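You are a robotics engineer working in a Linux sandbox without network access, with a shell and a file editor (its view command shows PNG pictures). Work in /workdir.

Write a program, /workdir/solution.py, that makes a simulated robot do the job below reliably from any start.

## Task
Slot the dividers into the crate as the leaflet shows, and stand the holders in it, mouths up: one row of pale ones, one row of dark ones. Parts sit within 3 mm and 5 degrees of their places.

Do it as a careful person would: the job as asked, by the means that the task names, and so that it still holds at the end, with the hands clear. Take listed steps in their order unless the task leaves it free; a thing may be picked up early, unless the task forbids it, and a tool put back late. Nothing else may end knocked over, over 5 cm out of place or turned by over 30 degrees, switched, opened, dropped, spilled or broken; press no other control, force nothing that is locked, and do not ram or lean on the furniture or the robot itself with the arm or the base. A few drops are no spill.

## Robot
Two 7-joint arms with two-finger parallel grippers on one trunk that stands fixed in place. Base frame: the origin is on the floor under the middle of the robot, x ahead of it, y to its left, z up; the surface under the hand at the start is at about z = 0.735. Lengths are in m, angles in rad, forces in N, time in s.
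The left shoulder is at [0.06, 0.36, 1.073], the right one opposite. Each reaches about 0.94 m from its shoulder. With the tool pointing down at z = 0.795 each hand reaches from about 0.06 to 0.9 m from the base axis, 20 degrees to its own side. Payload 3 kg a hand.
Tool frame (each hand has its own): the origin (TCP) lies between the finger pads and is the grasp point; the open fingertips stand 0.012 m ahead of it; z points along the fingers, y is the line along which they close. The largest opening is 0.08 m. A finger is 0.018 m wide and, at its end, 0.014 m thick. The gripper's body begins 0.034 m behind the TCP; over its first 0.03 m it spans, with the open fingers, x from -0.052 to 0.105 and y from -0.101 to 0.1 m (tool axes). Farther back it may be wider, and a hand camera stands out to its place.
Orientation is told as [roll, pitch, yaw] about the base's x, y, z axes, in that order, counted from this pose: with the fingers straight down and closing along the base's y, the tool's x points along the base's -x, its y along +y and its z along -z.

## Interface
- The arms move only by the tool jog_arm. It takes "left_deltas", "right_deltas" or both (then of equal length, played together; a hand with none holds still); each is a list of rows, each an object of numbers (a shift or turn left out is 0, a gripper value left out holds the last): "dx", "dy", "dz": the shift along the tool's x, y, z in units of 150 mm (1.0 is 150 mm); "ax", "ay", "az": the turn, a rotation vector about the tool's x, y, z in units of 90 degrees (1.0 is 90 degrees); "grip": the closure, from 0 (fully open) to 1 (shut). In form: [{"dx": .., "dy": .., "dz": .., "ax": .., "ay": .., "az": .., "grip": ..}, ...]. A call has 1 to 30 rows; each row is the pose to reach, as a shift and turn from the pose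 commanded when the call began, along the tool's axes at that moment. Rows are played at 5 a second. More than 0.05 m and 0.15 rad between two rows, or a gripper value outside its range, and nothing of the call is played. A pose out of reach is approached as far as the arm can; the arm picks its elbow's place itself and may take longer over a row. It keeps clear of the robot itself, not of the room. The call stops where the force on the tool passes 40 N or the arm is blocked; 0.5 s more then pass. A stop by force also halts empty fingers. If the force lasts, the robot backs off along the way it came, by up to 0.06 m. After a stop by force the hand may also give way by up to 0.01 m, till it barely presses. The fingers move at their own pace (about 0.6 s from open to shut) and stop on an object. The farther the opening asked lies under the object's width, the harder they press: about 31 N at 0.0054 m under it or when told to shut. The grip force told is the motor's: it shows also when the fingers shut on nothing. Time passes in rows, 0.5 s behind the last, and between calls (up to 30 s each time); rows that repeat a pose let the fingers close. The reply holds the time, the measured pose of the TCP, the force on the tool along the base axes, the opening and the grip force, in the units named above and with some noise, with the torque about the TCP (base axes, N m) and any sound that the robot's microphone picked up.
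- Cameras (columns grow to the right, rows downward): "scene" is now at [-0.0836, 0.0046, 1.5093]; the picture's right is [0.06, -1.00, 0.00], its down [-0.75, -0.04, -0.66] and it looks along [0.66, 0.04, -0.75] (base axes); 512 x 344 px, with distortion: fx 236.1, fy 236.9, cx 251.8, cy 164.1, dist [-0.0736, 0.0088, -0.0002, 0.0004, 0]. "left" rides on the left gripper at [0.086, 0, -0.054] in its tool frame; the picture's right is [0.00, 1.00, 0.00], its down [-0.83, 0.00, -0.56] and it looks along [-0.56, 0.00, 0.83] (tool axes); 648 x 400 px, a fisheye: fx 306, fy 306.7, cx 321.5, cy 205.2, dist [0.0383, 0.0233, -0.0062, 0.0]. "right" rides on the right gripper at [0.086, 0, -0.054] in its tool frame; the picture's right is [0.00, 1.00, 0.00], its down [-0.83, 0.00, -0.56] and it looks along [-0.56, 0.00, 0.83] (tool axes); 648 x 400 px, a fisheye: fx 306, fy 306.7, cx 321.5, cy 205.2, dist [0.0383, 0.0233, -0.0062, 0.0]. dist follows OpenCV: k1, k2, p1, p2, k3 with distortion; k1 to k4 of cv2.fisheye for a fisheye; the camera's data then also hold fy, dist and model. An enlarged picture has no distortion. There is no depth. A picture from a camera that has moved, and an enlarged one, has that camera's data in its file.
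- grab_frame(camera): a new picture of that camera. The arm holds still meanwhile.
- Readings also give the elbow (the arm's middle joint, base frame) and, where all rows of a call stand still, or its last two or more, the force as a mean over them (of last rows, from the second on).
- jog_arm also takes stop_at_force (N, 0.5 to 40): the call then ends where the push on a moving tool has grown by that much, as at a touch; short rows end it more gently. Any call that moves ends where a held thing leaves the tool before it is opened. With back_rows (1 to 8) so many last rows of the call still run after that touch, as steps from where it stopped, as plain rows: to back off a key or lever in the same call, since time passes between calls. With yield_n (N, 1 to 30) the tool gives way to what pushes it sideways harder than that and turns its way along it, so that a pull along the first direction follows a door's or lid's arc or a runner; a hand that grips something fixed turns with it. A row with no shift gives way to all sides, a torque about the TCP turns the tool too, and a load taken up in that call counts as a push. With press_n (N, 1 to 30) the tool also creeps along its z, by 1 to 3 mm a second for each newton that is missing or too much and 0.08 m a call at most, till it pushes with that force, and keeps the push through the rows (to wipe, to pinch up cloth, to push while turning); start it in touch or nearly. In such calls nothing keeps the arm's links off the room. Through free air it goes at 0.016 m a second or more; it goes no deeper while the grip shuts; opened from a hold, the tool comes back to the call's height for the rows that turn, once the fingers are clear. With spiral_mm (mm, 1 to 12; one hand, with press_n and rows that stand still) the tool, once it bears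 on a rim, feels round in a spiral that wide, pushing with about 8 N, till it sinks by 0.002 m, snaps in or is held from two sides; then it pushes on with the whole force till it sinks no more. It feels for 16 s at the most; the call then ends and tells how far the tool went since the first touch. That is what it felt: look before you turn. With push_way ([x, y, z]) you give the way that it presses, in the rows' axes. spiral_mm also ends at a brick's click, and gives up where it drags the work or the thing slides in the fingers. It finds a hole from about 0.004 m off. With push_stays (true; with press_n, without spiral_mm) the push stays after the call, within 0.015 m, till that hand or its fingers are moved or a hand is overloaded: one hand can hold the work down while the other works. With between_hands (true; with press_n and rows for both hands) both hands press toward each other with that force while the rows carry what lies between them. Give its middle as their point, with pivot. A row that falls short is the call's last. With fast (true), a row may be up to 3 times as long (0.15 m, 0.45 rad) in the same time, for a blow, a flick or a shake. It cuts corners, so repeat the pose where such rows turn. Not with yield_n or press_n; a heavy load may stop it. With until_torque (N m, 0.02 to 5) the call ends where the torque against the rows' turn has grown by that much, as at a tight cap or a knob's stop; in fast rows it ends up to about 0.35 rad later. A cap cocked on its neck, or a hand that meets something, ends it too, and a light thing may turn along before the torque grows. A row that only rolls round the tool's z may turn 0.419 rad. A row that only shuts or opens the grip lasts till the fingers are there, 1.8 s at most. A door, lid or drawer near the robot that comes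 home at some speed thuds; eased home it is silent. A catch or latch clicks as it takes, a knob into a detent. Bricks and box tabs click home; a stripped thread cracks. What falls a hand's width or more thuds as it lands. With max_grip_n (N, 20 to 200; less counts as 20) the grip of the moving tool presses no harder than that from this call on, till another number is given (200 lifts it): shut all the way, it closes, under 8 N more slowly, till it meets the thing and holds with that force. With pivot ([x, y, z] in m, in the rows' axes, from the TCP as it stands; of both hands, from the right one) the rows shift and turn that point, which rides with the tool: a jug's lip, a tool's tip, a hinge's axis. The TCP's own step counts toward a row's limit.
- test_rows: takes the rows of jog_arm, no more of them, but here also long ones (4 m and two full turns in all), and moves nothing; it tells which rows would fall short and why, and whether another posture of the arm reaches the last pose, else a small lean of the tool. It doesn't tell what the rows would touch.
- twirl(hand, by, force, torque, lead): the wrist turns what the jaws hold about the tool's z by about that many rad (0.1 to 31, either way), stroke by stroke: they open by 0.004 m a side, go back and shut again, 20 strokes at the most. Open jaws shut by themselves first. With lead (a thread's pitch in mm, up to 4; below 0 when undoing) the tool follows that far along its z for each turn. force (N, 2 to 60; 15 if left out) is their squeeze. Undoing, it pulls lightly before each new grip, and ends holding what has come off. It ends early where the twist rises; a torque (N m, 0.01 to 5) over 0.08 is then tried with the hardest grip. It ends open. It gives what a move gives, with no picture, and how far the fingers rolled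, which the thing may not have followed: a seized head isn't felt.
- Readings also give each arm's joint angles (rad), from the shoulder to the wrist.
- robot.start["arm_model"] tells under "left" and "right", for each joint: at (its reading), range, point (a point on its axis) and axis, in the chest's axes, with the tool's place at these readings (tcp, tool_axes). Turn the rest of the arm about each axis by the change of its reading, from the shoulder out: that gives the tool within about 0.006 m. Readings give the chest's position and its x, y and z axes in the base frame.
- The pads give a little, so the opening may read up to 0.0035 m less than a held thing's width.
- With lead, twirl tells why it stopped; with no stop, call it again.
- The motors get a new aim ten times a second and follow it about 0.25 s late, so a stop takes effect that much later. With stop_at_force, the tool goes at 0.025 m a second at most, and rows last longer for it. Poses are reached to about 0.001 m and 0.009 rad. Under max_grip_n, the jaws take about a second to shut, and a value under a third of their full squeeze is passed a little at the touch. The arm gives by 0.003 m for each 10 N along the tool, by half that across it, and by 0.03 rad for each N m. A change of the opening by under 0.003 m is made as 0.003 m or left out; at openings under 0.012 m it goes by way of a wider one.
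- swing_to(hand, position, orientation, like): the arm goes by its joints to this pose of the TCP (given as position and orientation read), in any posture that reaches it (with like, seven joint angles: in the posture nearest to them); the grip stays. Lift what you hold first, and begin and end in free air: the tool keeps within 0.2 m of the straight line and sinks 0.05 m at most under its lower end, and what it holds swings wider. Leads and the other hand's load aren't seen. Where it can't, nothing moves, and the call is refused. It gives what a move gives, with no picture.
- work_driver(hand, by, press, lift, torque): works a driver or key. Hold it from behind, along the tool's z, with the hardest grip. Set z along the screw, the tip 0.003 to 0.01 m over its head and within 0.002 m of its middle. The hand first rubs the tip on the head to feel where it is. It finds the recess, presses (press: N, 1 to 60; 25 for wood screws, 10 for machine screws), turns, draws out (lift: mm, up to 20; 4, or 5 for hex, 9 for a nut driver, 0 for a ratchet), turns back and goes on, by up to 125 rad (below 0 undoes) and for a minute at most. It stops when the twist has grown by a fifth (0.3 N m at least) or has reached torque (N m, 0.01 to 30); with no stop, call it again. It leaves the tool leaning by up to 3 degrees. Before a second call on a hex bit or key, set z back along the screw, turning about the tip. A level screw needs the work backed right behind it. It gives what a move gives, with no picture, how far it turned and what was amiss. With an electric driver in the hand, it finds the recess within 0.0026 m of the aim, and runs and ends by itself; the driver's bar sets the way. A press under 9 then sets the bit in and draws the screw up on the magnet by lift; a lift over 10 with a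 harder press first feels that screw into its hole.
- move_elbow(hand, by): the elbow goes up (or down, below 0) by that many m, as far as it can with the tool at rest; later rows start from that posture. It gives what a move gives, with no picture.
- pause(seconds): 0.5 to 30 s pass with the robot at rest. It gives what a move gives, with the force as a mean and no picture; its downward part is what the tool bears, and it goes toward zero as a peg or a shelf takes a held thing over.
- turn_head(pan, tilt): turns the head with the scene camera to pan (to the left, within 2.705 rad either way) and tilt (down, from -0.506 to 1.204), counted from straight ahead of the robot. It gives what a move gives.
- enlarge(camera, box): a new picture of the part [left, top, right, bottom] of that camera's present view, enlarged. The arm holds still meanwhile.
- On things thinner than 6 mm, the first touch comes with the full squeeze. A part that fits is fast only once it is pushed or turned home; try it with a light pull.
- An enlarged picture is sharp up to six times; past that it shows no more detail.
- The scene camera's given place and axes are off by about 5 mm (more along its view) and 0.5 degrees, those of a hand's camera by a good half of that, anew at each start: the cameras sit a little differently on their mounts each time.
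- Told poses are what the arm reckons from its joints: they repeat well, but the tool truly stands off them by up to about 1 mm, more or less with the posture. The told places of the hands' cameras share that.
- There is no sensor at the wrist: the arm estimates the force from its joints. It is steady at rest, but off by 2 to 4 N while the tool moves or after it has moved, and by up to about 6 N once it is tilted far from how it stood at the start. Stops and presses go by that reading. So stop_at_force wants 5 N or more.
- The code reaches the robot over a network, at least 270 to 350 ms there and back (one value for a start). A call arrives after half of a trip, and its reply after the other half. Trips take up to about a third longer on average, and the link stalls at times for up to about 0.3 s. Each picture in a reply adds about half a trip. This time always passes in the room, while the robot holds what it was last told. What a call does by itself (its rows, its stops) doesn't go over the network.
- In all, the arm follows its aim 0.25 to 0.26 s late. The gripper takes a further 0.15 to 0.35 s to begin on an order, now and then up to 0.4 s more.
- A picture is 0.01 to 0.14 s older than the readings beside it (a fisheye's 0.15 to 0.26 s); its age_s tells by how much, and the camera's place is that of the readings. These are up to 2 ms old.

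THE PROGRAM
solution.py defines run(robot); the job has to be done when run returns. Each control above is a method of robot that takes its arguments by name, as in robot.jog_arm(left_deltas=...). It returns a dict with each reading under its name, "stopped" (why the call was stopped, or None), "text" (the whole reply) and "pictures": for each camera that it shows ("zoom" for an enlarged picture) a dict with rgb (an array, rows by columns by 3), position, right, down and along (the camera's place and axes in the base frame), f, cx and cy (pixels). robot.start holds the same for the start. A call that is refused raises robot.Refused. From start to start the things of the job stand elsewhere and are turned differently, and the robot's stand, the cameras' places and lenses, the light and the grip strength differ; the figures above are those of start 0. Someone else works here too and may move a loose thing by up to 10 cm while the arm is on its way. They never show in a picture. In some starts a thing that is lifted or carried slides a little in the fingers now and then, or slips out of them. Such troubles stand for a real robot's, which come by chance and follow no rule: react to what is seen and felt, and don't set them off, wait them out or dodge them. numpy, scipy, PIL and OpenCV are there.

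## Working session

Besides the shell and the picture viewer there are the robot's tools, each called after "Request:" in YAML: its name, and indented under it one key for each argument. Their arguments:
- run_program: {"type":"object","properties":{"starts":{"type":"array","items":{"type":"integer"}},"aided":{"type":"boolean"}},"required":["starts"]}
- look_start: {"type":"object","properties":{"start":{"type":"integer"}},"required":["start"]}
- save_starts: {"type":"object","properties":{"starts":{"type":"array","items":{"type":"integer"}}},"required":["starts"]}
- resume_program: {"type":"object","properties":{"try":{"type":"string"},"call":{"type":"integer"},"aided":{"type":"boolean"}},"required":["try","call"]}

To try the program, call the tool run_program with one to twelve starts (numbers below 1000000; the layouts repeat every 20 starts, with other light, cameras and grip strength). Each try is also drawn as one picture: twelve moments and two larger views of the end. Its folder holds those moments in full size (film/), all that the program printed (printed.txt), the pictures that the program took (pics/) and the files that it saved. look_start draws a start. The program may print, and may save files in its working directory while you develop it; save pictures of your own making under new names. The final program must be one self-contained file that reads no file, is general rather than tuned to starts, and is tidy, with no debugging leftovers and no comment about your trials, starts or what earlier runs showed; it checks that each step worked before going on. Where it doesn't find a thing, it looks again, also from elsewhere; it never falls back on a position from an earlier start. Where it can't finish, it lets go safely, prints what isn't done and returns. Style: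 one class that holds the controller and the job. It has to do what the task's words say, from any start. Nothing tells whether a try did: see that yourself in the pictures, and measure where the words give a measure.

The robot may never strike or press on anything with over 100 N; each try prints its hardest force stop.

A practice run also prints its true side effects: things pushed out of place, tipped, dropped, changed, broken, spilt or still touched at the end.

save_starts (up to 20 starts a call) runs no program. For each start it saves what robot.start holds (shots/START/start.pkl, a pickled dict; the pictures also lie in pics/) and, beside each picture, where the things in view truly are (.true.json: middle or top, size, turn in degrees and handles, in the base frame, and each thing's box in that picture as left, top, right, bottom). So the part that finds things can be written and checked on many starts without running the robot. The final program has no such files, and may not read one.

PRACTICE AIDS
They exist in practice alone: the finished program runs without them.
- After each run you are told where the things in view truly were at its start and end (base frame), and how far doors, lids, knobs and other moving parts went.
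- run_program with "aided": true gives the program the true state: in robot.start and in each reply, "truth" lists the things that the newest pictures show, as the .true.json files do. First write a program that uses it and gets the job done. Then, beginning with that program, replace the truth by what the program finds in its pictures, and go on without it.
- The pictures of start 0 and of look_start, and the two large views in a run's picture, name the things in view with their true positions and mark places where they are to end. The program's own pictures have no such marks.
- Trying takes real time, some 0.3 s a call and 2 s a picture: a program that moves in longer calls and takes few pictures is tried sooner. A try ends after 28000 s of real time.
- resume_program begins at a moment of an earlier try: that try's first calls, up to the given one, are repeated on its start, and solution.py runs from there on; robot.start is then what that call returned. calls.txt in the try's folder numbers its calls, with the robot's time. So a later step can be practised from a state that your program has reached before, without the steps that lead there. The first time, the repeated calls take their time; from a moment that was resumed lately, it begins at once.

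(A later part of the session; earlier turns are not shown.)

```bash
cd /workdir && sed -n 1,420p src/c_job.py
```

```text
# ------------------------------------------------------------------------ controller and job

HANDS = ("left", "right")
SIDE = {"left": 1, "right": -1}
OTHER = {"left": "right", "right": "left"}
HOLDERS = ("pale", "dark")
COUNTS = {"long": 1, "short": 3, "pale": 4, "dark": 4}        # in the leaflet's order
WORK_AREA = ((0.20, 0.95), (-0.70, 0.75))
SAFE_HEIGHT = HOLDER_H + 0.02                                 # over the crate's floor
SAFE_LEVEL = TABLE + CRATE_FLOOR + SAFE_HEIGHT                # what is carried stays over this
FLAT = (0.01, 0.01, 0, 0, 0, 0.1)                             # leeways of a thing's pose
NEARLY_FLAT = (0.01, 0.01, 0.0005, 0.002, 0.002, 0.1)
FREE = (0.01, 0.01, 0.01, 0.1, 0.1, 0.1)
IN_FINGERS = (0.002, 0.0005, 0.002, 0.015, 0.02, 0.01)
GOOD_FIT, SURE_FIT = 0.5, 0.66
SKEWS = (0, -0.25, 0.25, -0.5, 0.5, -0.75, 0.75)
UNFIT = 20                                                    # a cost that rules a plan out


def symmetries(kind):
    """The turns that leave a part as it was."""
    count = 4 if kind in HOLDERS else 2
    return [turned(0, 0, 2 * np.pi * k / count) for k in range(count)]


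def make_grip(pose, width, spare=0.016, cost=0.0, skew=0.0):
    """A way to hold a part: the tool's pose in the part's frame and the width between the pads.
    The open hand may come in rolled by `skew`; the part then turns to the pads as they shut."""
    return Record(pose=pose, way_in=pose @ turned(skew, 0, 0), width=width, cost=cost, skew=skew,
                  opening=round(min(width + spare + 0.024 * abs(skew), MAX_OPENING), 3), taker=None, dangle=0.0)


def lying(kind):
    """The pose of a part that lies on the floor round the origin, its length along x."""
    if kind in HOLDERS:
        return frame((-HOLDER_H / 2, 0, FOOT), turn((0, np.pi / 2 - TAPER, 0)))
    return frame((0, BOARD_H / 2, BOARD_T / 2), turn((np.pi / 2, 0, 0)))


@lru_cache(None)
def pinches(kind, skews=(0,)):
    """Grips from above that fit into the crate: on a holder's wall, on a divider's top edge."""
    if kind in HOLDERS:
        z = HOLDER_H - 0.017
        wall = frame((0, HOLDER_WALL / 2 - half_width(z), z), turn((TAPER, 0, 0)))
        return [make_grip(wall @ turned(0, 0, yaw) @ frame(axes=TOOL_DOWN), HOLDER_WALL, 0.017)
                for yaw in (0, np.pi)]
    offsets = (0, -0.04, -0.11, -0.135) if kind == "long" else (-0.02, -0.045, -0.056)
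    return [make_grip(frame((x, 0, BOARD_H - 0.009), TOOL_DOWN), BOARD_T, cost=1.5 * k + 8 * abs(skew), skew=skew)
            for (k, x), skew in product(enumerate(offsets), skews)]


@lru_cache(None)
def holder_grips():
    """Grips for moving a holder outside the crate: across it at many angles, or on a wall."""
    grips = []
    for angle, z, depth, yaw in product(np.radians((0, 25, 35, 45, 55, 65, 90, 115, 135)),
                                        (0.03, 0.06, 0.088), (0.028, 0.012), (0, np.pi)):
        back = turn((0, angle, 0))[:, 2]
        spot = z * UP + back * ((MODELS["pale"].hull[0] @ back).max() - z * back[2] - depth)
        if abs(spot[0]) < half_width(spot[2]) - 0.008 and 0.012 < spot[2] < 0.106:
            axes = turn((0, angle, 0)) @ turn((0, 0, yaw)) @ TOOL_DOWN
            grips.append(make_grip(frame(spot, axes), 2 * half_width(spot[2]), cost=0.028 / depth))
    return grips + pinches("pale")


@lru_cache(None)
def passing_grips(kind):
    """Grips on a fallen divider, across its width or on its bottom edge, each with a pinch by
    which the other hand can take it over. Held off its middle, the divider may swivel and dangle."""
    grips = []
    for k, x in enumerate((0.045, 0.08, 0.11, 0.14) if kind == "long" else (0.06, 0.04, 0.02, 0.07)):
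        for side, bite, roll, pitch in product((-1, 1), (0.012, 0.0065, 0.0045, 0.0033),
                                               (0, -0.06, 0.06, -0.2, 0.2, -0.33, 0.33), (0, -0.3)):
            axes = np.c_[(1, 0, 0), (0, 0, side), (0, -side, 0)]
            tip = frame((x, side * (BOARD_T / 2 - bite - abs(roll) * BOARD_H / 2 + 0.008 * abs(pitch)),
                         BOARD_H / 2), axes)
            grips.append(make_grip(tip @ turned(roll, pitch, 0) @ upright(0, 0, -FINGERTIP), BOARD_H, 0.009,
                                   0.4 * k + 0.015 / bite + 8 * abs(roll) + 3 * abs(pitch)))
        grips += [make_grip(frame((x, 0, 0.009)), BOARD_T, cost=0.4 * k + 2 + 8 * abs(skew), skew=skew)
                  for skew in SKEWS]
    for grip in grips:
        grip.taker = next((pinch for pinch in pinches(kind) if hands_apart(grip, grip.pose, pinch, pinch.pose)), None)
        grip.dangle = np.linalg.norm(MODELS[kind].hull[0] - grip.pose[:3, 3], axis=1).max()
    return [grip for grip in grips if grip.taker]


def hands_apart(giver, giver_pose, taker, taker_pose):
    """Whether two hands with these grips keep clear of each other, also as they come and go."""
    solids = np.vstack([carry(giver_pose @ upright(0, 0, -back), hand_solids(giver.opening)) for back in (0, 0.07)])
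    return distances(carry(taker_pose, hand_skin(taker.opening)), solids).min() > 0.01


def rescue_grips(kind):
    return holder_grips() if kind in HOLDERS else passing_grips(kind)


class CrateJob:
    """Drives the robot through the job and keeps track of where the things are.

    A part is "loose", "held", "placed" or "lost". A loose part that doesn't stand upright on
    the table or in its rack is astray.
    """

    def __init__(self, robot):
        self.robot = robot
        self.readings = dict(robot.start)
        self.aim = {hand: self.tool(hand) for hand in HANDS}
        self.errors = {camera: np.zeros(6) for camera in (*HANDS, "scene")}
        self.head = told_pose(robot.start["pictures"]["scene"])
        self.mount = {hand: inverse(self.tool(hand)) @ told_pose(robot.start["pictures"][hand])
                      for hand in HANDS}
        self.held = {hand: None for hand in HANDS}
        self.crate = None
        self.fixtures, self.parts, self.spots = [], [], []
        self.lane = NO_SOLIDS                                 # room that has been cleared for a hand

    # ---- moving

    def tool(self, hand):
        axes = Rotation.from_euler("xyz", self.readings[hand + "_orientation"]).as_matrix()
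        return frame(self.readings[hand + "_position"], axes @ TOOL_DOWN)

    def opening(self, hand):
        return round(self.readings[hand + "_opening"], 4)

    def shoulder(self, hand):
        return np.add(self.readings["chest position"], self.robot.start["arm_model"][hand]["point"][0])

    def roll_middle(self, hand):
        return np.mean(self.robot.start["arm_model"][hand]["range"][6])

    def wrist_middle(self, hand, position):
        """The tool's yaw at this position when the last joint is in the middle of its range."""
        x, y, _ = position - self.shoulder(hand)
        return np.arctan2(y, x) + SIDE[hand] * self.roll_middle(hand)

    def yaw_and_tilt(self, hand, pose):
        """Splits a tool pose into a yaw in the wrist's range and a tilt about a level axis."""
        _, _, z, w = Rotation.from_matrix(pose[:3, :3] @ TOOL_DOWN).as_quat()
        centre = self.wrist_middle(hand, pose[:3, 3])
        yaw = centre + wrap(2 * np.arctan2(z, w) - centre)
        return yaw, Rotation.from_matrix(turn((0, 0, -yaw)) @ pose[:3, :3] @ TOOL_DOWN).as_rotvec()

    def strain(self, hand, pose):
        """How awkward a tool pose is for the arm; over 1 it is taken as out of reach."""
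        yaw, tilt = self.yaw_and_tilt(hand, pose)
        twisted = abs(yaw - self.wrist_middle(hand, pose[:3, 3]))
        span = np.linalg.norm((pose[:3, 3] - 0.21 * pose[:3, 2] - self.shoulder(hand)) * (1, 1, 0.9))
        return max((twisted / 2.55) ** 4, (span / 0.785) ** 12, (0.22 / span) ** 4,
                   (np.linalg.norm(tilt) / 1.25) ** 2)

    def line(self, hand, start, goal, step=0.04, turn_step=0.13, ease=True):
        """Tool poses along a straight line, one for each row."""
        (yaw_a, tilt_a), (yaw_b, tilt_b) = (self.yaw_and_tilt(hand, p) for p in (start, goal))
        angle = abs(yaw_b - yaw_a) + np.linalg.norm(tilt_b - tilt_a)
        rows = max(np.linalg.norm(goal[:3, 3] - start[:3, 3]) / step, angle / turn_step)
        paces = np.ones(int(rows) + 1)
        if ease:
            paces = np.r_[0.33, 0.67, paces[1:], 0.67, 0.33]
        return [frame(start[:3, 3] + s * (goal[:3, 3] - start[:3, 3]),
                      turn((0, 0, yaw_a + s * (yaw_b - yaw_a)))
                      @ turn(tilt_a + s * (tilt_b - tilt_a)) @ TOOL_DOWN)
                for s in np.cumsum(paces) / paces.sum()]

    def row(self, hand, pose, opening=None):
        values = untwist(inverse(self.aim[hand]) @ pose) / np.repeat((0.15, np.pi / 2), 3)
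        row = dict(zip(("dx", "dy", "dz", "ax", "ay", "az"), values.tolist()))
        return row if opening is None else dict(row, grip=1 - opening / MAX_OPENING)

    def play(self, hand, poses, opening=None, **options):
        """Plays tool poses as rows. Returns whether the arm got to the last one."""
        while poses:
            angles = [np.linalg.norm(untwist(inverse(self.aim[hand]) @ p)[3:]) for p in poses[:30]]
            count = next((k for k, angle in enumerate(angles) if angle > 2.9), len(angles))
            rows = [self.row(hand, pose, opening) for pose in poses[:count]]
            goal, poses = poses[count - 1], poses[count:]
            reply = self.robot.jog_arm(**{hand + "_deltas": rows}, **options)
            self.readings.update(reply)
            miss = untwist(inverse(goal) @ self.tool(hand))
            if reply["stopped"] or np.linalg.norm(miss[:3]) > 0.005 or np.linalg.norm(miss[3:]) > 0.04:
                self.aim[hand] = self.tool(hand)
                return False
            self.aim[hand] = goal
        return True

    def move(self, hand, goal, step=0.04, **options):
        return self.play(hand, self.line(hand, self.aim[hand], goal, step), **options)

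    def rise(self, hand, by, step=0.03):
        return self.move(hand, upright(0, 0, by) @ self.aim[hand], step)

    def back_off(self, hand, by):
        return self.move(hand, self.aim[hand] @ upright(0, 0, -by), 0.02)

    def set_opening(self, hand, opening):
        self.play(hand, [self.aim[hand]] * 3, opening)

    def squeezing(self, hand):
        return self.readings[hand + "_grip_force"] > 10

    def in_reach(self, hand, stops):
        """Asks the robot whether the hand can go from where it is through these poses."""
        stops = [self.aim[hand], *stops]
        poses = [pose for a, b in zip(stops, stops[1:]) for pose in self.line(hand, a, b, 0.3, 0.8, False)]
        try:
            reply = self.robot.test_rows(**{hand + "_deltas": [self.row(hand, p) for p in poses[:30]]})
        except self.robot.Refused:
            return False
        return "fall short" not in reply["text"]

    def things(self, without=()):
        """Everything known to stand on the table."""
        return [thing for thing in (self.crate, *self.fixtures, *self.parts)
                if thing and thing.state in ("loose", "placed")
                and not any(thing is other for other in without)]

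    def clearance(self, points, poses, without=()):
        """How near points that ride on the tool come to the table and the things on it."""
        obstacles = np.vstack([hulls(self.things(without)), [TABLE_TOP]])
        return distances(np.vstack([carry(pose, points) for pose in poses]), obstacles).min()

    def outline(self, hand):
        """Points all over the hand and its load, in the tool frame."""
        load = self.held[hand]
        points = hand_skin(round(self.opening(hand), 2))
        return np.vstack([points, carry(load.grasp, skin(load.model.hull, 0.012))]) if load else points

    def cross(self, hand, goal, opening=None):
        """Goes up, across and down to a pose in free air, round or over the leaflet."""
        start, points = self.aim[hand], self.outline(hand)
        hang = max(-(points @ pose[2, :3]).min() for pose in (start, *self.line(hand, start, goal)))
        if self.held[hand]:
            hang = max(hang, self.held[hand].grip.dangle)
        lowest = max(SAFE_LEVEL + hang, min(start[2, 3], goal[2, 3]))
        routes = []
        for level, back in ((lowest, 0), (lowest, 0.08), (lowest, 0.16), (lowest + 0.06, 0),
                            (max(lowest, TABLE + LEAFLET_H + hang + 0.03), 0)):
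            stops = [upright(0, 0, max(0, level - p[2, 3])) @ p for p in (start, goal)]
            if back:
                stops[1:1] = [upright(-back if p[0, 3] > 0.4 + back else 0, 0, 0) @ p for p in stops]
            across = [pose for a, b in zip(stops, stops[1:]) for pose in self.line(hand, a, b, 0.03)]
            routes.append((self.clearance(points, across), [start, *stops, goal]))
            if routes[-1][0] > 0.015:
                break
        stops = max(routes, key=lambda route: route[0])[1]
        poses = [pose for a, b in zip(stops, stops[1:]) if not np.allclose(a, b, atol=1e-4)
                 for pose in self.line(hand, a, b)]
        return self.play(hand, poses + [goal], opening)

    def travel(self, hand, goal, opening=None):
        self.stand_by(OTHER[hand], goal[:3, 3])
        return self.cross(hand, goal, opening)

    def rest(self, hand, pose):
        """Takes an idle hand to a pose high over the table, and its arm to a plain posture."""
        if np.allclose(self.aim[hand], pose, atol=0.02):
            return
        arrived = self.cross(hand, pose)
        wound_up = np.abs(self.readings[hand + "_joint angles"])[[0, 2, 4]].max() > 1.8
        with suppress(self.robot.Refused):
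            if (wound_up or not arrived) and self.aim[hand][2, 3] > SAFE_LEVEL + 0.1:
                self.swing(hand, pose)
            if self.readings[hand + "_elbow"][2] < self.shoulder(hand)[2] + 0.29:
                self.readings.update(self.robot.move_elbow(hand=hand, by=0.2))

    def swing(self, hand, pose):
        """Goes to a pose in free air by the joints, into a posture like that of the start."""
        roll = SIDE[hand] * (self.yaw_and_tilt(hand, pose)[0] - self.wrist_middle(hand, pose[:3, 3]))
        like = [*self.robot.start[hand + "_joint angles"][:6], self.roll_middle(hand) + roll]
        angles = Rotation.from_matrix(pose[:3, :3] @ TOOL_DOWN).as_euler("xyz")
        self.readings.update(self.robot.swing_to(hand=hand, position=pose[:3, 3].tolist(),
                                                 orientation=angles.tolist(), like=np.array(like).tolist()))
        self.aim[hand] = pose if np.allclose(self.tool(hand), pose, atol=0.02) else self.tool(hand)

    def park(self, *hands):
        """Takes hands to the sides, out of the head camera's way."""
        for hand in hands:
            self.rest(hand, upright(0.44, 0.50 * SIDE[hand], 1.12, -0.3 * SIDE[hand]) @ frame(axes=TOOL_DOWN))

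    def stand_by(self, hand, spot):
        """Takes a hand to its own side of the crate and of a spot, with its camera on the crate."""
        side, (x, y, _) = SIDE[hand], self.crate.pose[:3, 3] if self.crate else spot
        if side * spot[1] + 0.28 > side * y + 0.43:
            return self.park(hand)
        here = min(x, 0.52), y + side * 0.43
        self.rest(hand, upright(*here, 1.09, np.arctan2(y - here[1], x - here[0]))
                  @ turned(0, -0.35, 0) @ frame(axes=TOOL_DOWN))

    # ---- taking pictures

    def view_of(self, camera, picture):
        view = make_view(camera, picture, self.errors[camera])
        solids = []
        for hand in HANDS:
            if hand == camera:
                view.tool, view.opening = view.told @ inverse(self.mount[hand]), self.opening(hand)
                gripper = carry(view.tool, hand_solids(view.opening))
                solids += [gripper[0], *gripper[4:]]
            else:
                tool, elbow = self.tool(hand), np.array(self.readings[hand + "_elbow"])
                solids += [*carry(tool, hand_solids(self.opening(hand))),
                           beam(self.shoulder(hand), elbow, 0.065),
                           beam(elbow, carry(tool, (0, 0, -0.21)), 0.06)]
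        view.hands = np.array(solids)
        return view

    def look(self, camera):
        return self.view_of(camera, self.robot.grab_frame(camera=camera)["pictures"][camera])

    def zoom(self, camera, point, width):
        """An enlarged picture that shows about this width round a point."""
        lens = self.robot.start["pictures"][camera]
        told = self.head if camera == "scene" else self.tool(camera) @ self.mount[camera]
        rows, columns, _ = lens["rgb"].shape
        size = np.full(2, min(lens["f"] * width / np.linalg.norm(point - told[:3, 3]), rows))
        if camera == "scene":
            size[1] *= rows / columns
        centre = project(Record(lens=lens, told=told, error=self.errors[camera]), point)
        corner = np.clip(centre - size / 2, 0, (columns, rows) - size)
        box = [int(value) for value in (*corner, *(corner + size))]
        return self.view_of(camera, self.robot.enlarge(camera=camera, box=box)["pictures"]["zoom"])

    def zoom_on(self, thing, camera="scene"):
        return self.zoom(camera, carry(thing.pose, middle(thing.model)), 0.46)

    def look_around(self):
        """Pictures of the whole work area, from the head and from the parked hands."""
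        self.park(*HANDS)
        return ([self.zoom("scene", (x, y, TABLE + 0.08), 0.64)
                 for x, y in product((0.4, 0.7), (-0.43, 0.02, 0.47))] + [self.look(hand) for hand in HANDS])

    def study(self, hand, centre, yaws):
        """Pictures of a spot on the table, taken by a hand from several sides."""
        views = []
        for yaw in yaws:
            poses = [upright(centre[0] - back, centre[1], TABLE + 0.27, yaw) @ frame((-0.04, 0, 0), TOOL_DOWN)
                     for back in np.arange(0, 0.3, 0.03)]
            for pose in poses:
                if self.strain(hand, pose) < 1 and self.clearance(self.outline(hand), [pose]) > 0.03:
                    self.travel(hand, pose, MAX_OPENING)
                    views.append(self.look(hand))
                    break
        return views

    def study_spot(self, centre):
        """Pictures of a spot from the nearer hand and from the head."""
        hand = "left" if centre[1] > 0 else "right"
        yaw = self.wrist_middle(hand, np.array([*centre[:2], TABLE]))
        views = self.study(hand, centre, yaw + SIDE[hand] * np.array([-2.0, 0, 2.0]))
        self.park(*HANDS)
        return views + [self.zoom("scene", (*centre[:2], TABLE + 0.05), 0.64)]

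    # ---- finding and measuring things

    @staticmethod
    def new_thing(kind, pose):
        return Record(kind=kind, model=MODELS[kind], pose=pose, state="loose", astray=False,
                      score=0.0, place=None, grip=None, grasp=None, failures=[])

    def stands_free(self, thing, pose, share=0.0):
        """Whether a thing at this pose would keep out of the other things, but for this share of it."""
        points = skin(thing.model.hull, 0.006)
        inner = points + np.clip(middle(thing.model) - points, -0.003, 0.003)
        return (distances(carry(pose, inner), self.hiding(thing)) < -0.001).mean() <= share

    def hiding(self, thing):
        """The solids that may hide a thing: all other things, the held ones included."""
        return hulls(self.things([thing]) + [load for load in self.held.values()
                                             if load and load is not thing])

    def colour_of(self, views, holder):
        ring = np.array([(s * (MOUTH - 0.003), t, HOLDER_H - RIM_SAG + 0.001) for s in (-1, 1)
                         for t in np.linspace(-0.012, 0.012, 7)])
        rim = carry(holder.pose, np.vstack([ring, ring[:, [1, 0, 2]]]))
        return "pale" if tone(views, rim, self.hiding(holder)).mean() > 105 else "dark"

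    def standing(self, views, kind, region, yaws=None, count=8, step=0.0015):
        """Fitted guesses at where things of this kind stand upright in a region, the best first."""
        model = MODELS[kind]
        z = TABLE + RACK_FLOOR * (kind in ("long", "short"))
        if yaws is None:
            yaws = np.arange(0, 90, 3) if kind in HOLDERS else np.arange(0, 180, 1.5)
        found = []
        for _, x, y, yaw in search(views, model.points[model.top] + z * UP, model.ways[model.top],
                                   region, np.radians(yaws), count, step):
            thing = self.new_thing(kind, upright(x, y, z, yaw))
            if self.stands_free(thing, thing.pose):
                fit = fit_pose(views, model, thing.pose, self.hiding(thing), FLAT, (8, 5, 3, 2, 2))
                thing.pose, thing.score = fit.pose, fit.score
                found.append((fit, thing))
        most = max((fit.count for fit, _ in found), default=0)
        if kind in ("long", "short"):                         # the crate's walls look like dividers
            found = [(fit, thing) for fit, thing in found
                     if distances(carry(thing.pose, model.points), hulls([self.crate])).min() > 0.008]
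        return [thing for fit, thing in sorted(found, key=lambda pair: -evidence(pair[0]))
                if fit.count > 0.3 * most and self.stands_free(thing, thing.pose)]

    def calibrate(self, views, things, reaches):
        """Finds the cameras' mounting errors from pictures of the same things and of the pads.

        The arms stand a little off their told poses, so each of their pictures has its own shift.
        """
        starts = [thing.pose for thing in things]
        hiding = [self.hiding(thing) for thing in things]
        pads = [(Record(**{**vars(view), "hands": NO_SOLIDS}), PADS[side],
                 view.tool @ upright(0, side * view.opening / 2, 0), NO_SOLIDS)
                for view in views if view.camera in HANDS for side in PADS]

        def scenes(values):
            errors, moves, shifts = np.split(values.reshape(-1, 3), (6, 6 + len(things)))
            for error, value in zip(self.errors.values(), errors.reshape(3, 6)):
                error[:] = value
            for thing, start, (x, y, yaw) in zip(things, starts, moves):
                thing.pose = start @ upright(x, y, 0, yaw)
            return pads + [(view, thing.model, frame(shift * (view.camera in HANDS)) @ thing.pose, solids)
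                           for thing, solids in zip(things, hiding) for view, shift in zip(views, shifts)]

        spread = [*(3 * [0.003] + 3 * [0.005]) * 2, *3 * [0.006], *3 * [0.009],
                  *(0.01, 0.01, 0.05) * len(things), *3 * len(views) * [0.0006]]
```

```bash
cd /workdir && sed -n 420,800p src/c_job.py
```

```text
                  *(0.01, 0.01, 0.05) * len(things), *3 * len(views) * [0.0006]]
        start = np.r_[np.concatenate(list(self.errors.values())), np.zeros(len(spread) - 18)]
        scenes(fit_edges(scenes, spread, reaches, start)[0])
        self.trace("pads", [round(float(agreement(pads[k:k + 2])[0]), 2) for k in range(0, len(pads), 2)])

    def place_head(self, views):
        """Finds roughly how far the head's camera is off, from where it shows the measured crate."""
        model, pose = self.crate.model, self.crate.pose
        poses = np.array([frame(shift) @ pose for shift in product(np.linspace(-0.033, 0.033, 23), repeat=3)])
        scores = np.zeros(len(poses))
        for view in views:
            seen = in_sight(view, carry(pose, model.points), carry(pose, model.solids))
            if seen.sum() > 10:
                scores += seen.sum() * scan(view, model, poses, seen, 2)
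        fit = max((fit_pose(views, model, poses[k], NO_SOLIDS, (0.01, 0.01, 0.01, 0, 0, 0))
                   for k in np.argsort(-scores)[:6]), key=evidence)
        self.errors["scene"][:3] += (pose - fit.pose)[:3, 3] @ self.head[:3, :3]
        self.trace("head", fit, self.errors["scene"])

    def find_crate(self, views, region):
        """Looks for the crate in a region. Its y axis is made to point away from the robot."""
        known, self.crate = self.crate, None
        found = self.standing(views, "crate", region, np.arange(-180, 0, 2), 3, 0.002)
        self.trace("crate", found[:2])
        self.crate = found[0] if found and found[0].score > 0.3 else known
        return self.crate is not known

    def get_bearings(self):
        """Finds the crate, the leaflet and the parts, and calibrates the cameras on them."""
        views, centre = self.look_around(), ((0.33, 0.85), (-0.3, 0.35))
        overview = self.look("scene")
        self.fixtures = self.standing([overview], "leaflet", ((0.6, 1.15), (-0.4, 0.4)),
                                      np.arange(-130, -50, 1.5), 10, 0.004)[:1]
        head = [view for view in views if view.camera == "scene"]
        if not (self.find_crate(head, centre) or self.find_crate(self.study_spot((0.5, 0.0)), centre)):
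            return False
        close = [view for hand in HANDS for view in self.study(
            hand, self.crate.pose[:3, 3],
            heading(self.crate.pose) + np.pi / 2 - SIDE[hand] * np.array([-0.2, 1.25, 2.7]))]
        self.find_crate(close, centre)
        self.calibrate(close, [self.crate], (14, 12, 10, 8, 6, 4, 3, 2))
        views = self.look_around()
        self.place_head([view for view in views if view.camera == "scene"])
        self.calibrate(views + close, [self.crate], (6, 5, 4, 3, 2, 2))
        self.trace("calibrated", self.errors, self.crate, self.fixtures)
        for kind, count in (("pale", 24), ("long", 8), ("short", 30)):
            for thing in self.standing(views, kind, WORK_AREA, count=count):
                thing.kind = self.colour_of(views, thing) if kind in HOLDERS else kind
                wanted = sum(part.kind == thing.kind for part in self.parts) < COUNTS[thing.kind]
                if wanted and thing.score > 0.45 and self.stands_free(thing, thing.pose):
                    self.parts.append(thing)
        self.calibrate(views + close, [self.crate, *self.parts], (5, 4, 3, 2, 2))
        for leaflet in self.fixtures:
            leaflet.pose = fit_pose([overview, *views], leaflet.model, leaflet.pose, self.hiding(leaflet),
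                                    (0.02, 0.02, 0, 0, 0, 0.05), (20, 14, 8, 5, 3, 2)).pose
        self.trace("calibrated", self.errors, self.crate, self.parts, self.fixtures)
        self.fixtures += [self.new_thing(part.kind + " rack", part.pose) for part in self.parts
                          if part.kind not in HOLDERS]
        xs, ys, _ = np.transpose([thing.pose[:3, 3] for thing in (self.crate, *self.parts)])
        self.spots = np.array(list(product(np.arange(xs.min(), xs[0] + 0.12, 0.02),
                                           np.arange(ys.min(), ys.max() + 0.01, 0.02), [TABLE + 0.015])))
        for kind, count in COUNTS.items():
            for _ in range(count - sum(part.kind == kind for part in self.parts)):
                self.parts.append(self.new_thing(kind, self.crate.pose))
                self.parts[-1].state = "lost"
        return True

    def update_crate(self, views):
        """Measures the crate again, searching for it if it was moved. Returns success."""
        crate, model = self.crate, self.crate.model
        placed = [part for part in self.parts if part.state == "placed"]
        dividers = [part for part in placed if part.kind not in HOLDERS]
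        for part in dividers:
            model = joined(model, part.model, part.place)

        def refine(pose):
            for part in placed:
                part.pose = pose @ inverse(crate.pose) @ part.pose
            crate.pose = pose
            others = self.things([crate, *dividers]) + [load for load in self.held.values() if load]
            return fit_pose(views, model, pose, hulls(others), NEARLY_FLAT, (8, 5, 3, 2, 2))

        before = crate.pose
        fit = refine(before)
        if fit.score < 0.6:
            x, y, _ = before[:3, 3]
            rim = crate.model.top
            for _, x, y, yaw in search(views, crate.model.points[rim] + TABLE * UP, crate.model.ways[rim],
                                       ((x - 0.13, x + 0.13), (y - 0.13, y + 0.13)),
                                       heading(before) + np.radians(np.arange(-40, 40, 2)), 6, 0.002):
                fit = max(fit, refine(upright(x, y, TABLE, yaw)), key=lambda f: f.score)
        self.trace("crate", crate, fit.score, untwist(inverse(before) @ fit.pose))
        found = fit.score > GOOD_FIT
        refine(upright(*fit.pose[:2, 3], TABLE, heading(fit.pose)) if found else before)
        return found

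    def update(self, part, views):
        """Measures a loose part again where it was last seen. Returns whether it is there."""
        others = self.hiding(part)
        starts = [part.pose]
        if part.kind not in HOLDERS:
            starts.append(max((part.pose @ upright(x, 0, 0) for x in np.arange(-0.04, 0.04, 0.002)),
                              key=lambda pose: agreement([(v, part.model, pose, others) for v in views])[0]))
        fit = max((fit_pose(views, part.model, pose, others, FREE if part.astray else NEARLY_FLAT,
                            (8, 5, 3, 2, 2), frame(middle(part.model))) for pose in starts), key=evidence)
        self.trace("update", part, fit.score, untwist(inverse(part.pose) @ fit.pose))
        if fit.score > GOOD_FIT:
            part.pose = fit.pose if part.astray else upright(*fit.pose[:2, 3], part.pose[2, 3], heading(fit.pose))
        return fit.score > GOOD_FIT

    def find_standing(self, part, views, centre, span):
        """Looks for a lost part that stands upright near a point. Returns success."""
        for guess in self.standing(views, part.kind, [(at - span, at + span) for at in centre[:2]]):
            same = part.kind not in HOLDERS or self.colour_of(views, guess) == part.kind
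            if guess.score > 0.55 and same:
                part.pose, part.state, part.astray = guess.pose, "loose", False
                self.trace("standing", guess)
                return True
        return False

    def fallen(self, part, views, centre):
        """The best fit of a lost part in any orientation near a point, or in one of its places."""
        model, others, pivot = part.model, self.hiding(part), frame(middle(part.model))
        views = [unexplained(view, self.things()) for view in views]

        def best(poses, reaches):
            fits = [fit_pose(views, model, pose, others, FREE, reaches, pivot) for pose in poses]
            self.trace("fits", " ".join(f"{fit.score:.2f}" for fit in fits))
            return sorted((fit for fit in fits if self.stands_free(part, fit.pose, 0.1)),
                          key=lambda fit: -fit.score * fit.count / (fit.count + 60))

        places = [self.crate.pose @ place for place in self.free_places(part.kind)]
        flips = [pivot @ turned(*vector) @ inverse(pivot) for vector in ((0, 0, 0), (np.pi, 0, 0))]
        fits = best(places + search_space(views, model, centre, self.things(), 48), (10, 8, 6, 4, 3))
        fits = best([fit.pose @ flip for fit in fits[:4] for flip in flips], (8, 6, 4, 3, 2, 2))
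        return fits[0] if fits else Record(score=0.0, count=0)

    def search_for(self, part):
        """Looks closely for a lost part, from where it was last seen outward. Returns success."""
        last = carry(part.pose, middle(part.model))[:2]
        areas = sorted(product((0.42, 0.7), (-0.45, -0.15, 0.15, 0.45)), key=lambda area: np.linalg.norm(area - last))
        best, shown = Record(score=GOOD_FIT), None
        for centre in (last, *areas):
            views = self.study_spot(centre)
            if self.find_standing(part, views, centre, 0.17):
                return True
            fit = self.fallen(part, views, centre)
            if fit.score > best.score and fit.count > 100:
                best, shown = fit, views
            if best.score > SURE_FIT:
                break
        if shown:
            part.pose, part.state, part.astray = best.pose, "loose", True
            self.trace("fallen", part, best)
            self.settle(part, shown)
        return bool(shown)

    def find_lost(self):
        """Checks all loose things, then searches for the lost ones. Returns success."""
        views = self.look_around()
        self.update_crate(views)
        for part in self.parts:
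            if part.state == "loose" and not self.update(part, views):
                part.state = "lost"
        lost = [part for part in self.parts if part.state == "lost"]
        lost = [part for part in lost if not self.find_standing(part, views, part.pose[:3, 3], 0.2)]
        return all(self.search_for(part) for part in lost)

    def measure_load(self, hand, own):
        """Measures how the part lies in the fingers, where it can slide and swivel between the
        pads. The hand's own picture shows that poorly, so the other cameras look on from aside.
        Returns how far the part's corners have moved there since it was last measured, or None
        if it doesn't show."""
        load, tool = self.held[hand], own.tool
        others, clasp = hulls(self.things()), inverse(load.grip.pose)
        load.pose = tool @ load.grasp
        views = [own, *(self.zoom_on(load, camera) for camera in (OTHER[hand], "scene"))]
        for view in views[1:]:
            fit = fit_pose([view], self.crate.model, self.crate.pose, self.hiding(self.crate),
                           (0.0015, 0.0015, 0.0015, 0, 0, 0))
            view.told = self.crate.pose @ inverse(fit.pose) @ view.told
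        self.trace("views", hand, views)

        def refine(grasp):
            return fit_pose(views, load.model, tool @ grasp, others, IN_FINGERS, (5, 4, 3, 2, 2), inverse(grasp))

        def slide(grasp):
            return untwist(grasp @ load.grip.pose) * (1, 0, 1, 0, 1, 0)

        before = slide(load.grasp)
        fit = refine(twist(before) @ clasp)
        for swivel in (0.4, 1.8):
            grasps = np.array([twist(before + (x, 0, z, 0, pitch, 0)) @ clasp for x, z, pitch in product(
                np.linspace(-0.012, 0.012, 13), np.linspace(-0.008, 0.016, 13), np.arange(-swivel, swivel, 0.025))])
            scores = np.zeros(len(grasps))
            for view in views:
                seen = in_sight(view, carry(load.pose, load.model.points),
                                np.vstack([carry(load.pose, load.model.solids), others]))
                if seen.sum() > 10:
                    scores += seen.sum() * scan(view, load.model, tool @ grasps, seen, 1.5)
            other = max((refine(grasps[k]) for k in np.argsort(-scores)[:5]), key=lambda f: f.score)
            self.trace("  fits", fit.score, other.score, untwist(inverse(tool) @ other.pose @ load.grip.pose))
            if other.score > fit.score + 0.04:
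                fit = other
            if fit.score > GOOD_FIT:
                load.pose, load.grasp = fit.pose, inverse(tool) @ fit.pose
                break
        self.trace("load", load, fit.score, untwist(load.grasp @ load.grip.pose))
        corners = carry(clasp, load.model.hull[0])
        moved = np.abs(carry(twist(slide(load.grasp)), corners) - carry(twist(before), corners)).max()
        return moved if fit.score > 0.35 else None

    # ---- planning

    def free_places(self, kind):
        """The empty places for this kind in the crate's frame, from left to right."""
        if kind == "long":
            places = [upright(0, 0, CRATE_FLOOR)]
        elif kind == "short":
            places = [upright(k * PITCH, 0, CRATE_FLOOR, np.pi / 2) for k in (-1, 0, 1)]
        else:
            row = PITCH / 2 if kind == "pale" else -PITCH / 2
            places = [upright(k * PITCH, row, CRATE_FLOOR) for k in (-1.5, -0.5, 0.5, 1.5)]
        taken = [part.place for part in self.parts if part.state == "placed"]
        return [place for place in places if not any(np.allclose(place, t) for t in taken)]

    @staticmethod
    def approach(tool):
        """Tool poses that sample the ways to and from a working pose."""
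        return ([tool @ upright(0, 0, -back) for back in (0, 0.03, 0.06, 0.10)]
                + [upright(0, 0, up) @ tool for up in (0.04, 0.14)])

    def cost(self, hand, tool, opening, without):
        """The cost of gripping or letting go at a tool pose."""
        poses = self.approach(tool)
        strain = max(self.strain(hand, poses[k]) for k in (0, 3, -1))
        if strain > 1:
            return 5 * UNFIT + strain
        room = self.clearance(hand_skin(opening), poses[:1], without)
        if room >= 0.003:
            room = min(room, self.clearance(hand_skin(opening), poses[1:], without))
        return strain + (UNFIT - 100 * room + 1 if room < 0.003 else 200 * max(0, 0.012 - room))

    def effort(self, hand, part, tool):
        """A cost that favours the nearer hand, and shuns what has failed on this part before."""
        failed = sum(h == hand and np.allclose(pose, tool, atol=0.02) for h, pose in part.failures)
        return 2 * np.linalg.norm(tool[:3, 3] - self.shoulder(hand)) + 5 * failed

    def pickups(self, part, pose, grips, without):
        """All fit ways to take a part at this pose with one of these grips, the cheapest first."""
        plans = []
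        for grip, symmetry in product(grips, symmetries(part.kind)):
            tool = pose @ symmetry @ grip.way_in
            for hand in HANDS if tool[2, 2] < -0.3 else ():
                cost = grip.cost + self.cost(hand, tool, grip.opening, [part, *without])
                cost += self.effort(hand, part, tool)
                if cost < UNFIT:
                    plans.append(Record(cost=cost, hand=hand, part=part, grip=grip, symmetry=symmetry,
                                        tools=[tool], goal=None))
        return sorted(plans, key=lambda plan: plan.cost)

    def best_place(self, hand, part, grip, grasp, without=()):
        """(cost, place, the same place turned to suit the hand) for a part that a hand holds."""
        places = self.free_places(part.kind)[::SIDE[hand]]
        strays = hulls([p for p in self.things([part, *without]) if p.astray])
        options = []
        for (k, place), symmetry in product(enumerate(places), symmetries(part.kind)):
            pose = self.crate.pose @ place @ symmetry
            body = np.vstack([carry(upright(0, 0, z) @ pose, skin(part.model.hull, 0.01)) for z in (0, 0.06)])
            cost = self.cost(hand, pose @ inverse(grasp), grip.opening, [part, *without]) + 3 * k
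            options.append((cost + UNFIT * (distances(body, strays).min() < 0.001), place, place @ symmetry))
            if symmetry[0, 0] < 0 and k == 0 and min(option[0] for option in options) < 1:
                break
        return min(options, key=lambda option: option[0])

    def direct_plans(self, part, without=()):
        """Plans that take a part straight into the crate."""
        plans, seen = [], []
        for plan in self.pickups(part, part.pose, pinches(part.kind, SKEWS if part.astray else (0,)), without):
            if not any(hand == plan.hand and grip is plan.grip for hand, grip in seen):
                seen.append((plan.hand, plan.grip))
                cost, _, place = self.best_place(plan.hand, part, plan.grip, inverse(plan.grip.pose), without)
                plan.cost += cost
                plan.tools.append(self.crate.pose @ place @ plan.grip.pose)
                plans.append(plan)
        return [plan for plan in plans if plan.cost < UNFIT]

    def free_spots(self, part, need):
        """A few bare spots on the table; while dividers are due, well away from their work."""
        room = np.minimum(distances(self.spots, self.hiding(part)), distances(self.spots + 0.09 * UP, self.lane))
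        busy = [p for p in self.parts if p.kind not in HOLDERS and p.state != "placed"]
        away = distances(self.spots, hulls(busy + [self.crate])) if busy else 0.2
        rank = (np.minimum(room, need + 0.03) + 2 * np.minimum(away, 0.15)
                - 0.08 * np.linalg.norm(self.spots[:, :2] - (0.45, part.pose[1, 3] / 2), axis=1))
        spots = []
        for k in np.argsort(-rank):
            if room[k] > need and all(np.linalg.norm(self.spots[k] - spot) > 0.08 for spot in spots):
                spots.append(self.spots[k])
        return spots[:4]

    def best_rest(self, hand, holder, grip, grasp, without=()):
        """(cost, pose) for setting a holder on the table: upright if the grip allows, else lying."""
        options = [(5 * UNFIT, None)]
        for way, need, extra in ((np.eye(4), 0.058, 0), (lying(holder.kind), 0.075, 7)):
            rest = min((way @ symmetry for symmetry in symmetries(holder.kind)),
                       key=lambda pose: (pose @ inverse(grasp))[2, 2])
            spots = self.free_spots(holder, need) if (rest @ inverse(grasp))[2, 2] < -0.4 else []
            for (k, (x, y, _)), yaw in product(enumerate(spots), np.radians(np.arange(0, 360, 45))):
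                pose = upright(x, y, TABLE, yaw) @ rest
                cost = self.cost(hand, pose @ inverse(grasp), grip.opening, [holder, *without])
                options.append((cost + extra + 0.5 * k + pose[0, 2], pose))
        return min(options, key=lambda option: option[0])

    @staticmethod
    def meeting(hand, grip):
        """A divider's pose in mid-air at which this hand's grip and the pinch of the other hand
        both come from their own sides."""
        a, b = grip.pose[:3, 2] * (0, 1, 1), grip.taker.pose[:3, 2]
        leftward = SIDE[hand] * (b - a) / np.linalg.norm(b - a)
        upward = np.cross((1, 0, 0), leftward)
        upward *= -1 if upward @ (a + b) > 0 else 1
        axes = np.array([np.cross(leftward, upward), leftward, upward])
        spot = 0.48, 0, max(1.03, SAFE_LEVEL + 0.8 * grip.dangle)
        return frame(spot - axes @ (grip.pose[:3, 3] + grip.taker.pose[:3, 3]) / 2, axes)

    def rescue_plans(self, part, without=()):
        """Plans that pass a divider to the other hand, or set a holder on a bare spot."""
        plans = self.pickups(part, part.pose, rescue_grips(part.kind), without)[:24]
        for plan in plans:
            grip, taker = plan.grip, plan.grip.taker
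            if taker:
                plan.goal = self.meeting(plan.hand, grip)
                cost = taker.cost + self.best_place(OTHER[plan.hand], part, taker, inverse(taker.pose), without)[0]
            else:
                cost, plan.goal = self.best_rest(plan.hand, part, grip, inverse(grip.pose), without)
            plan.cost += cost
            if plan.cost < UNFIT:
                plan.tools.append(plan.goal @ grip.pose)
        return [plan for plan in plans if plan.cost < UNFIT]

    def way_out(self, part, flat, way, without):
        """The least shift along `way` after which a part that lies flat can be gripped, with the
        tool's pose for that grip; None if something is in the way or the work area ends."""
        low, high = self.spots.min(0) - 0.03, self.spots.max(0) + 0.03
        solids = hulls(self.things([part, *without]))
        body = carry(part.pose, skin(part.model.hull, 0.01))
        for shift in np.arange(0.02, 0.2, 0.02)[:, None] * way:
            centre = (body.mean(0) + shift)[:2]
            if (centre < low[:2]).any() or (centre > high[:2]).any() or distances(body + shift, solids).min() < -0.006:
                return None
            plans = self.pickups(part, frame(shift) @ flat, rescue_grips(part.kind), without)
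            if plans and plans[0].cost < UNFIT / 2:
                return shift + 0.012 * way, plans[0].tools[0]
        return None

    def drag_plans(self, part, without=()):
        """Plans that draw a fallen part into the open under the shut fingertips, along its length
        if they can."""
        size, centre = np.ptp(part.model.hull[0], axis=0), carry(part.pose, middle(part.model))
        x, y, z = part.pose[:3, size.argmax()]
        level = upright(*centre[:2], TABLE, np.arctan2(y, x))
        body, plans = carry(part.pose, skin(part.model.hull, 0.004)), []
        for angles in ((0, 180), (90, 270), (30, 150, 210, 330)) if abs(z) < 0.7 else ():
            for angle in np.radians(angles):
                out = self.way_out(part, level @ lying(part.kind), (level @ turned(0, 0, angle))[:3, 0], without)
                for reach, offset in product((0.8, 0.4, 0) if out else (), (0, -0.016, 0.016)):
                    tip = carry(level, (reach * np.cos(angle) * size.max() / 2, offset, 0))
                    tip[2] = body[np.linalg.norm((body - tip)[:, :2], axis=1) < 0.012, 2].max(initial=-1)
                    plans += self.strokes(part, frame(tip, level[:3, :3]), *out,
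                                          60 * abs(offset) + 2 * abs(reach - 0.4), without)
            if plans:
                break
        return plans

    def strokes(self, part, spot, shift, then, extra, without):
        """All fit ways to press the fingertips on a spot of a part and draw it along by `shift`."""
        plans = []
        for hand, yaw, tilt in product(HANDS, np.arange(4) * np.pi / 2, (0, -0.35, 0.35)):
            start = spot @ turned(tilt, 0, 0) @ turned(0, 0, yaw) @ frame(axes=TOOL_DOWN) @ upright(0, 0, -FINGERTIP)
            stroke = [frame(s * shift) @ start for s in (0, 0.33, 0.67, 1)]
            cost = max(self.cost(hand, tool, 0, [part, *without]) for tool in stroke)
```

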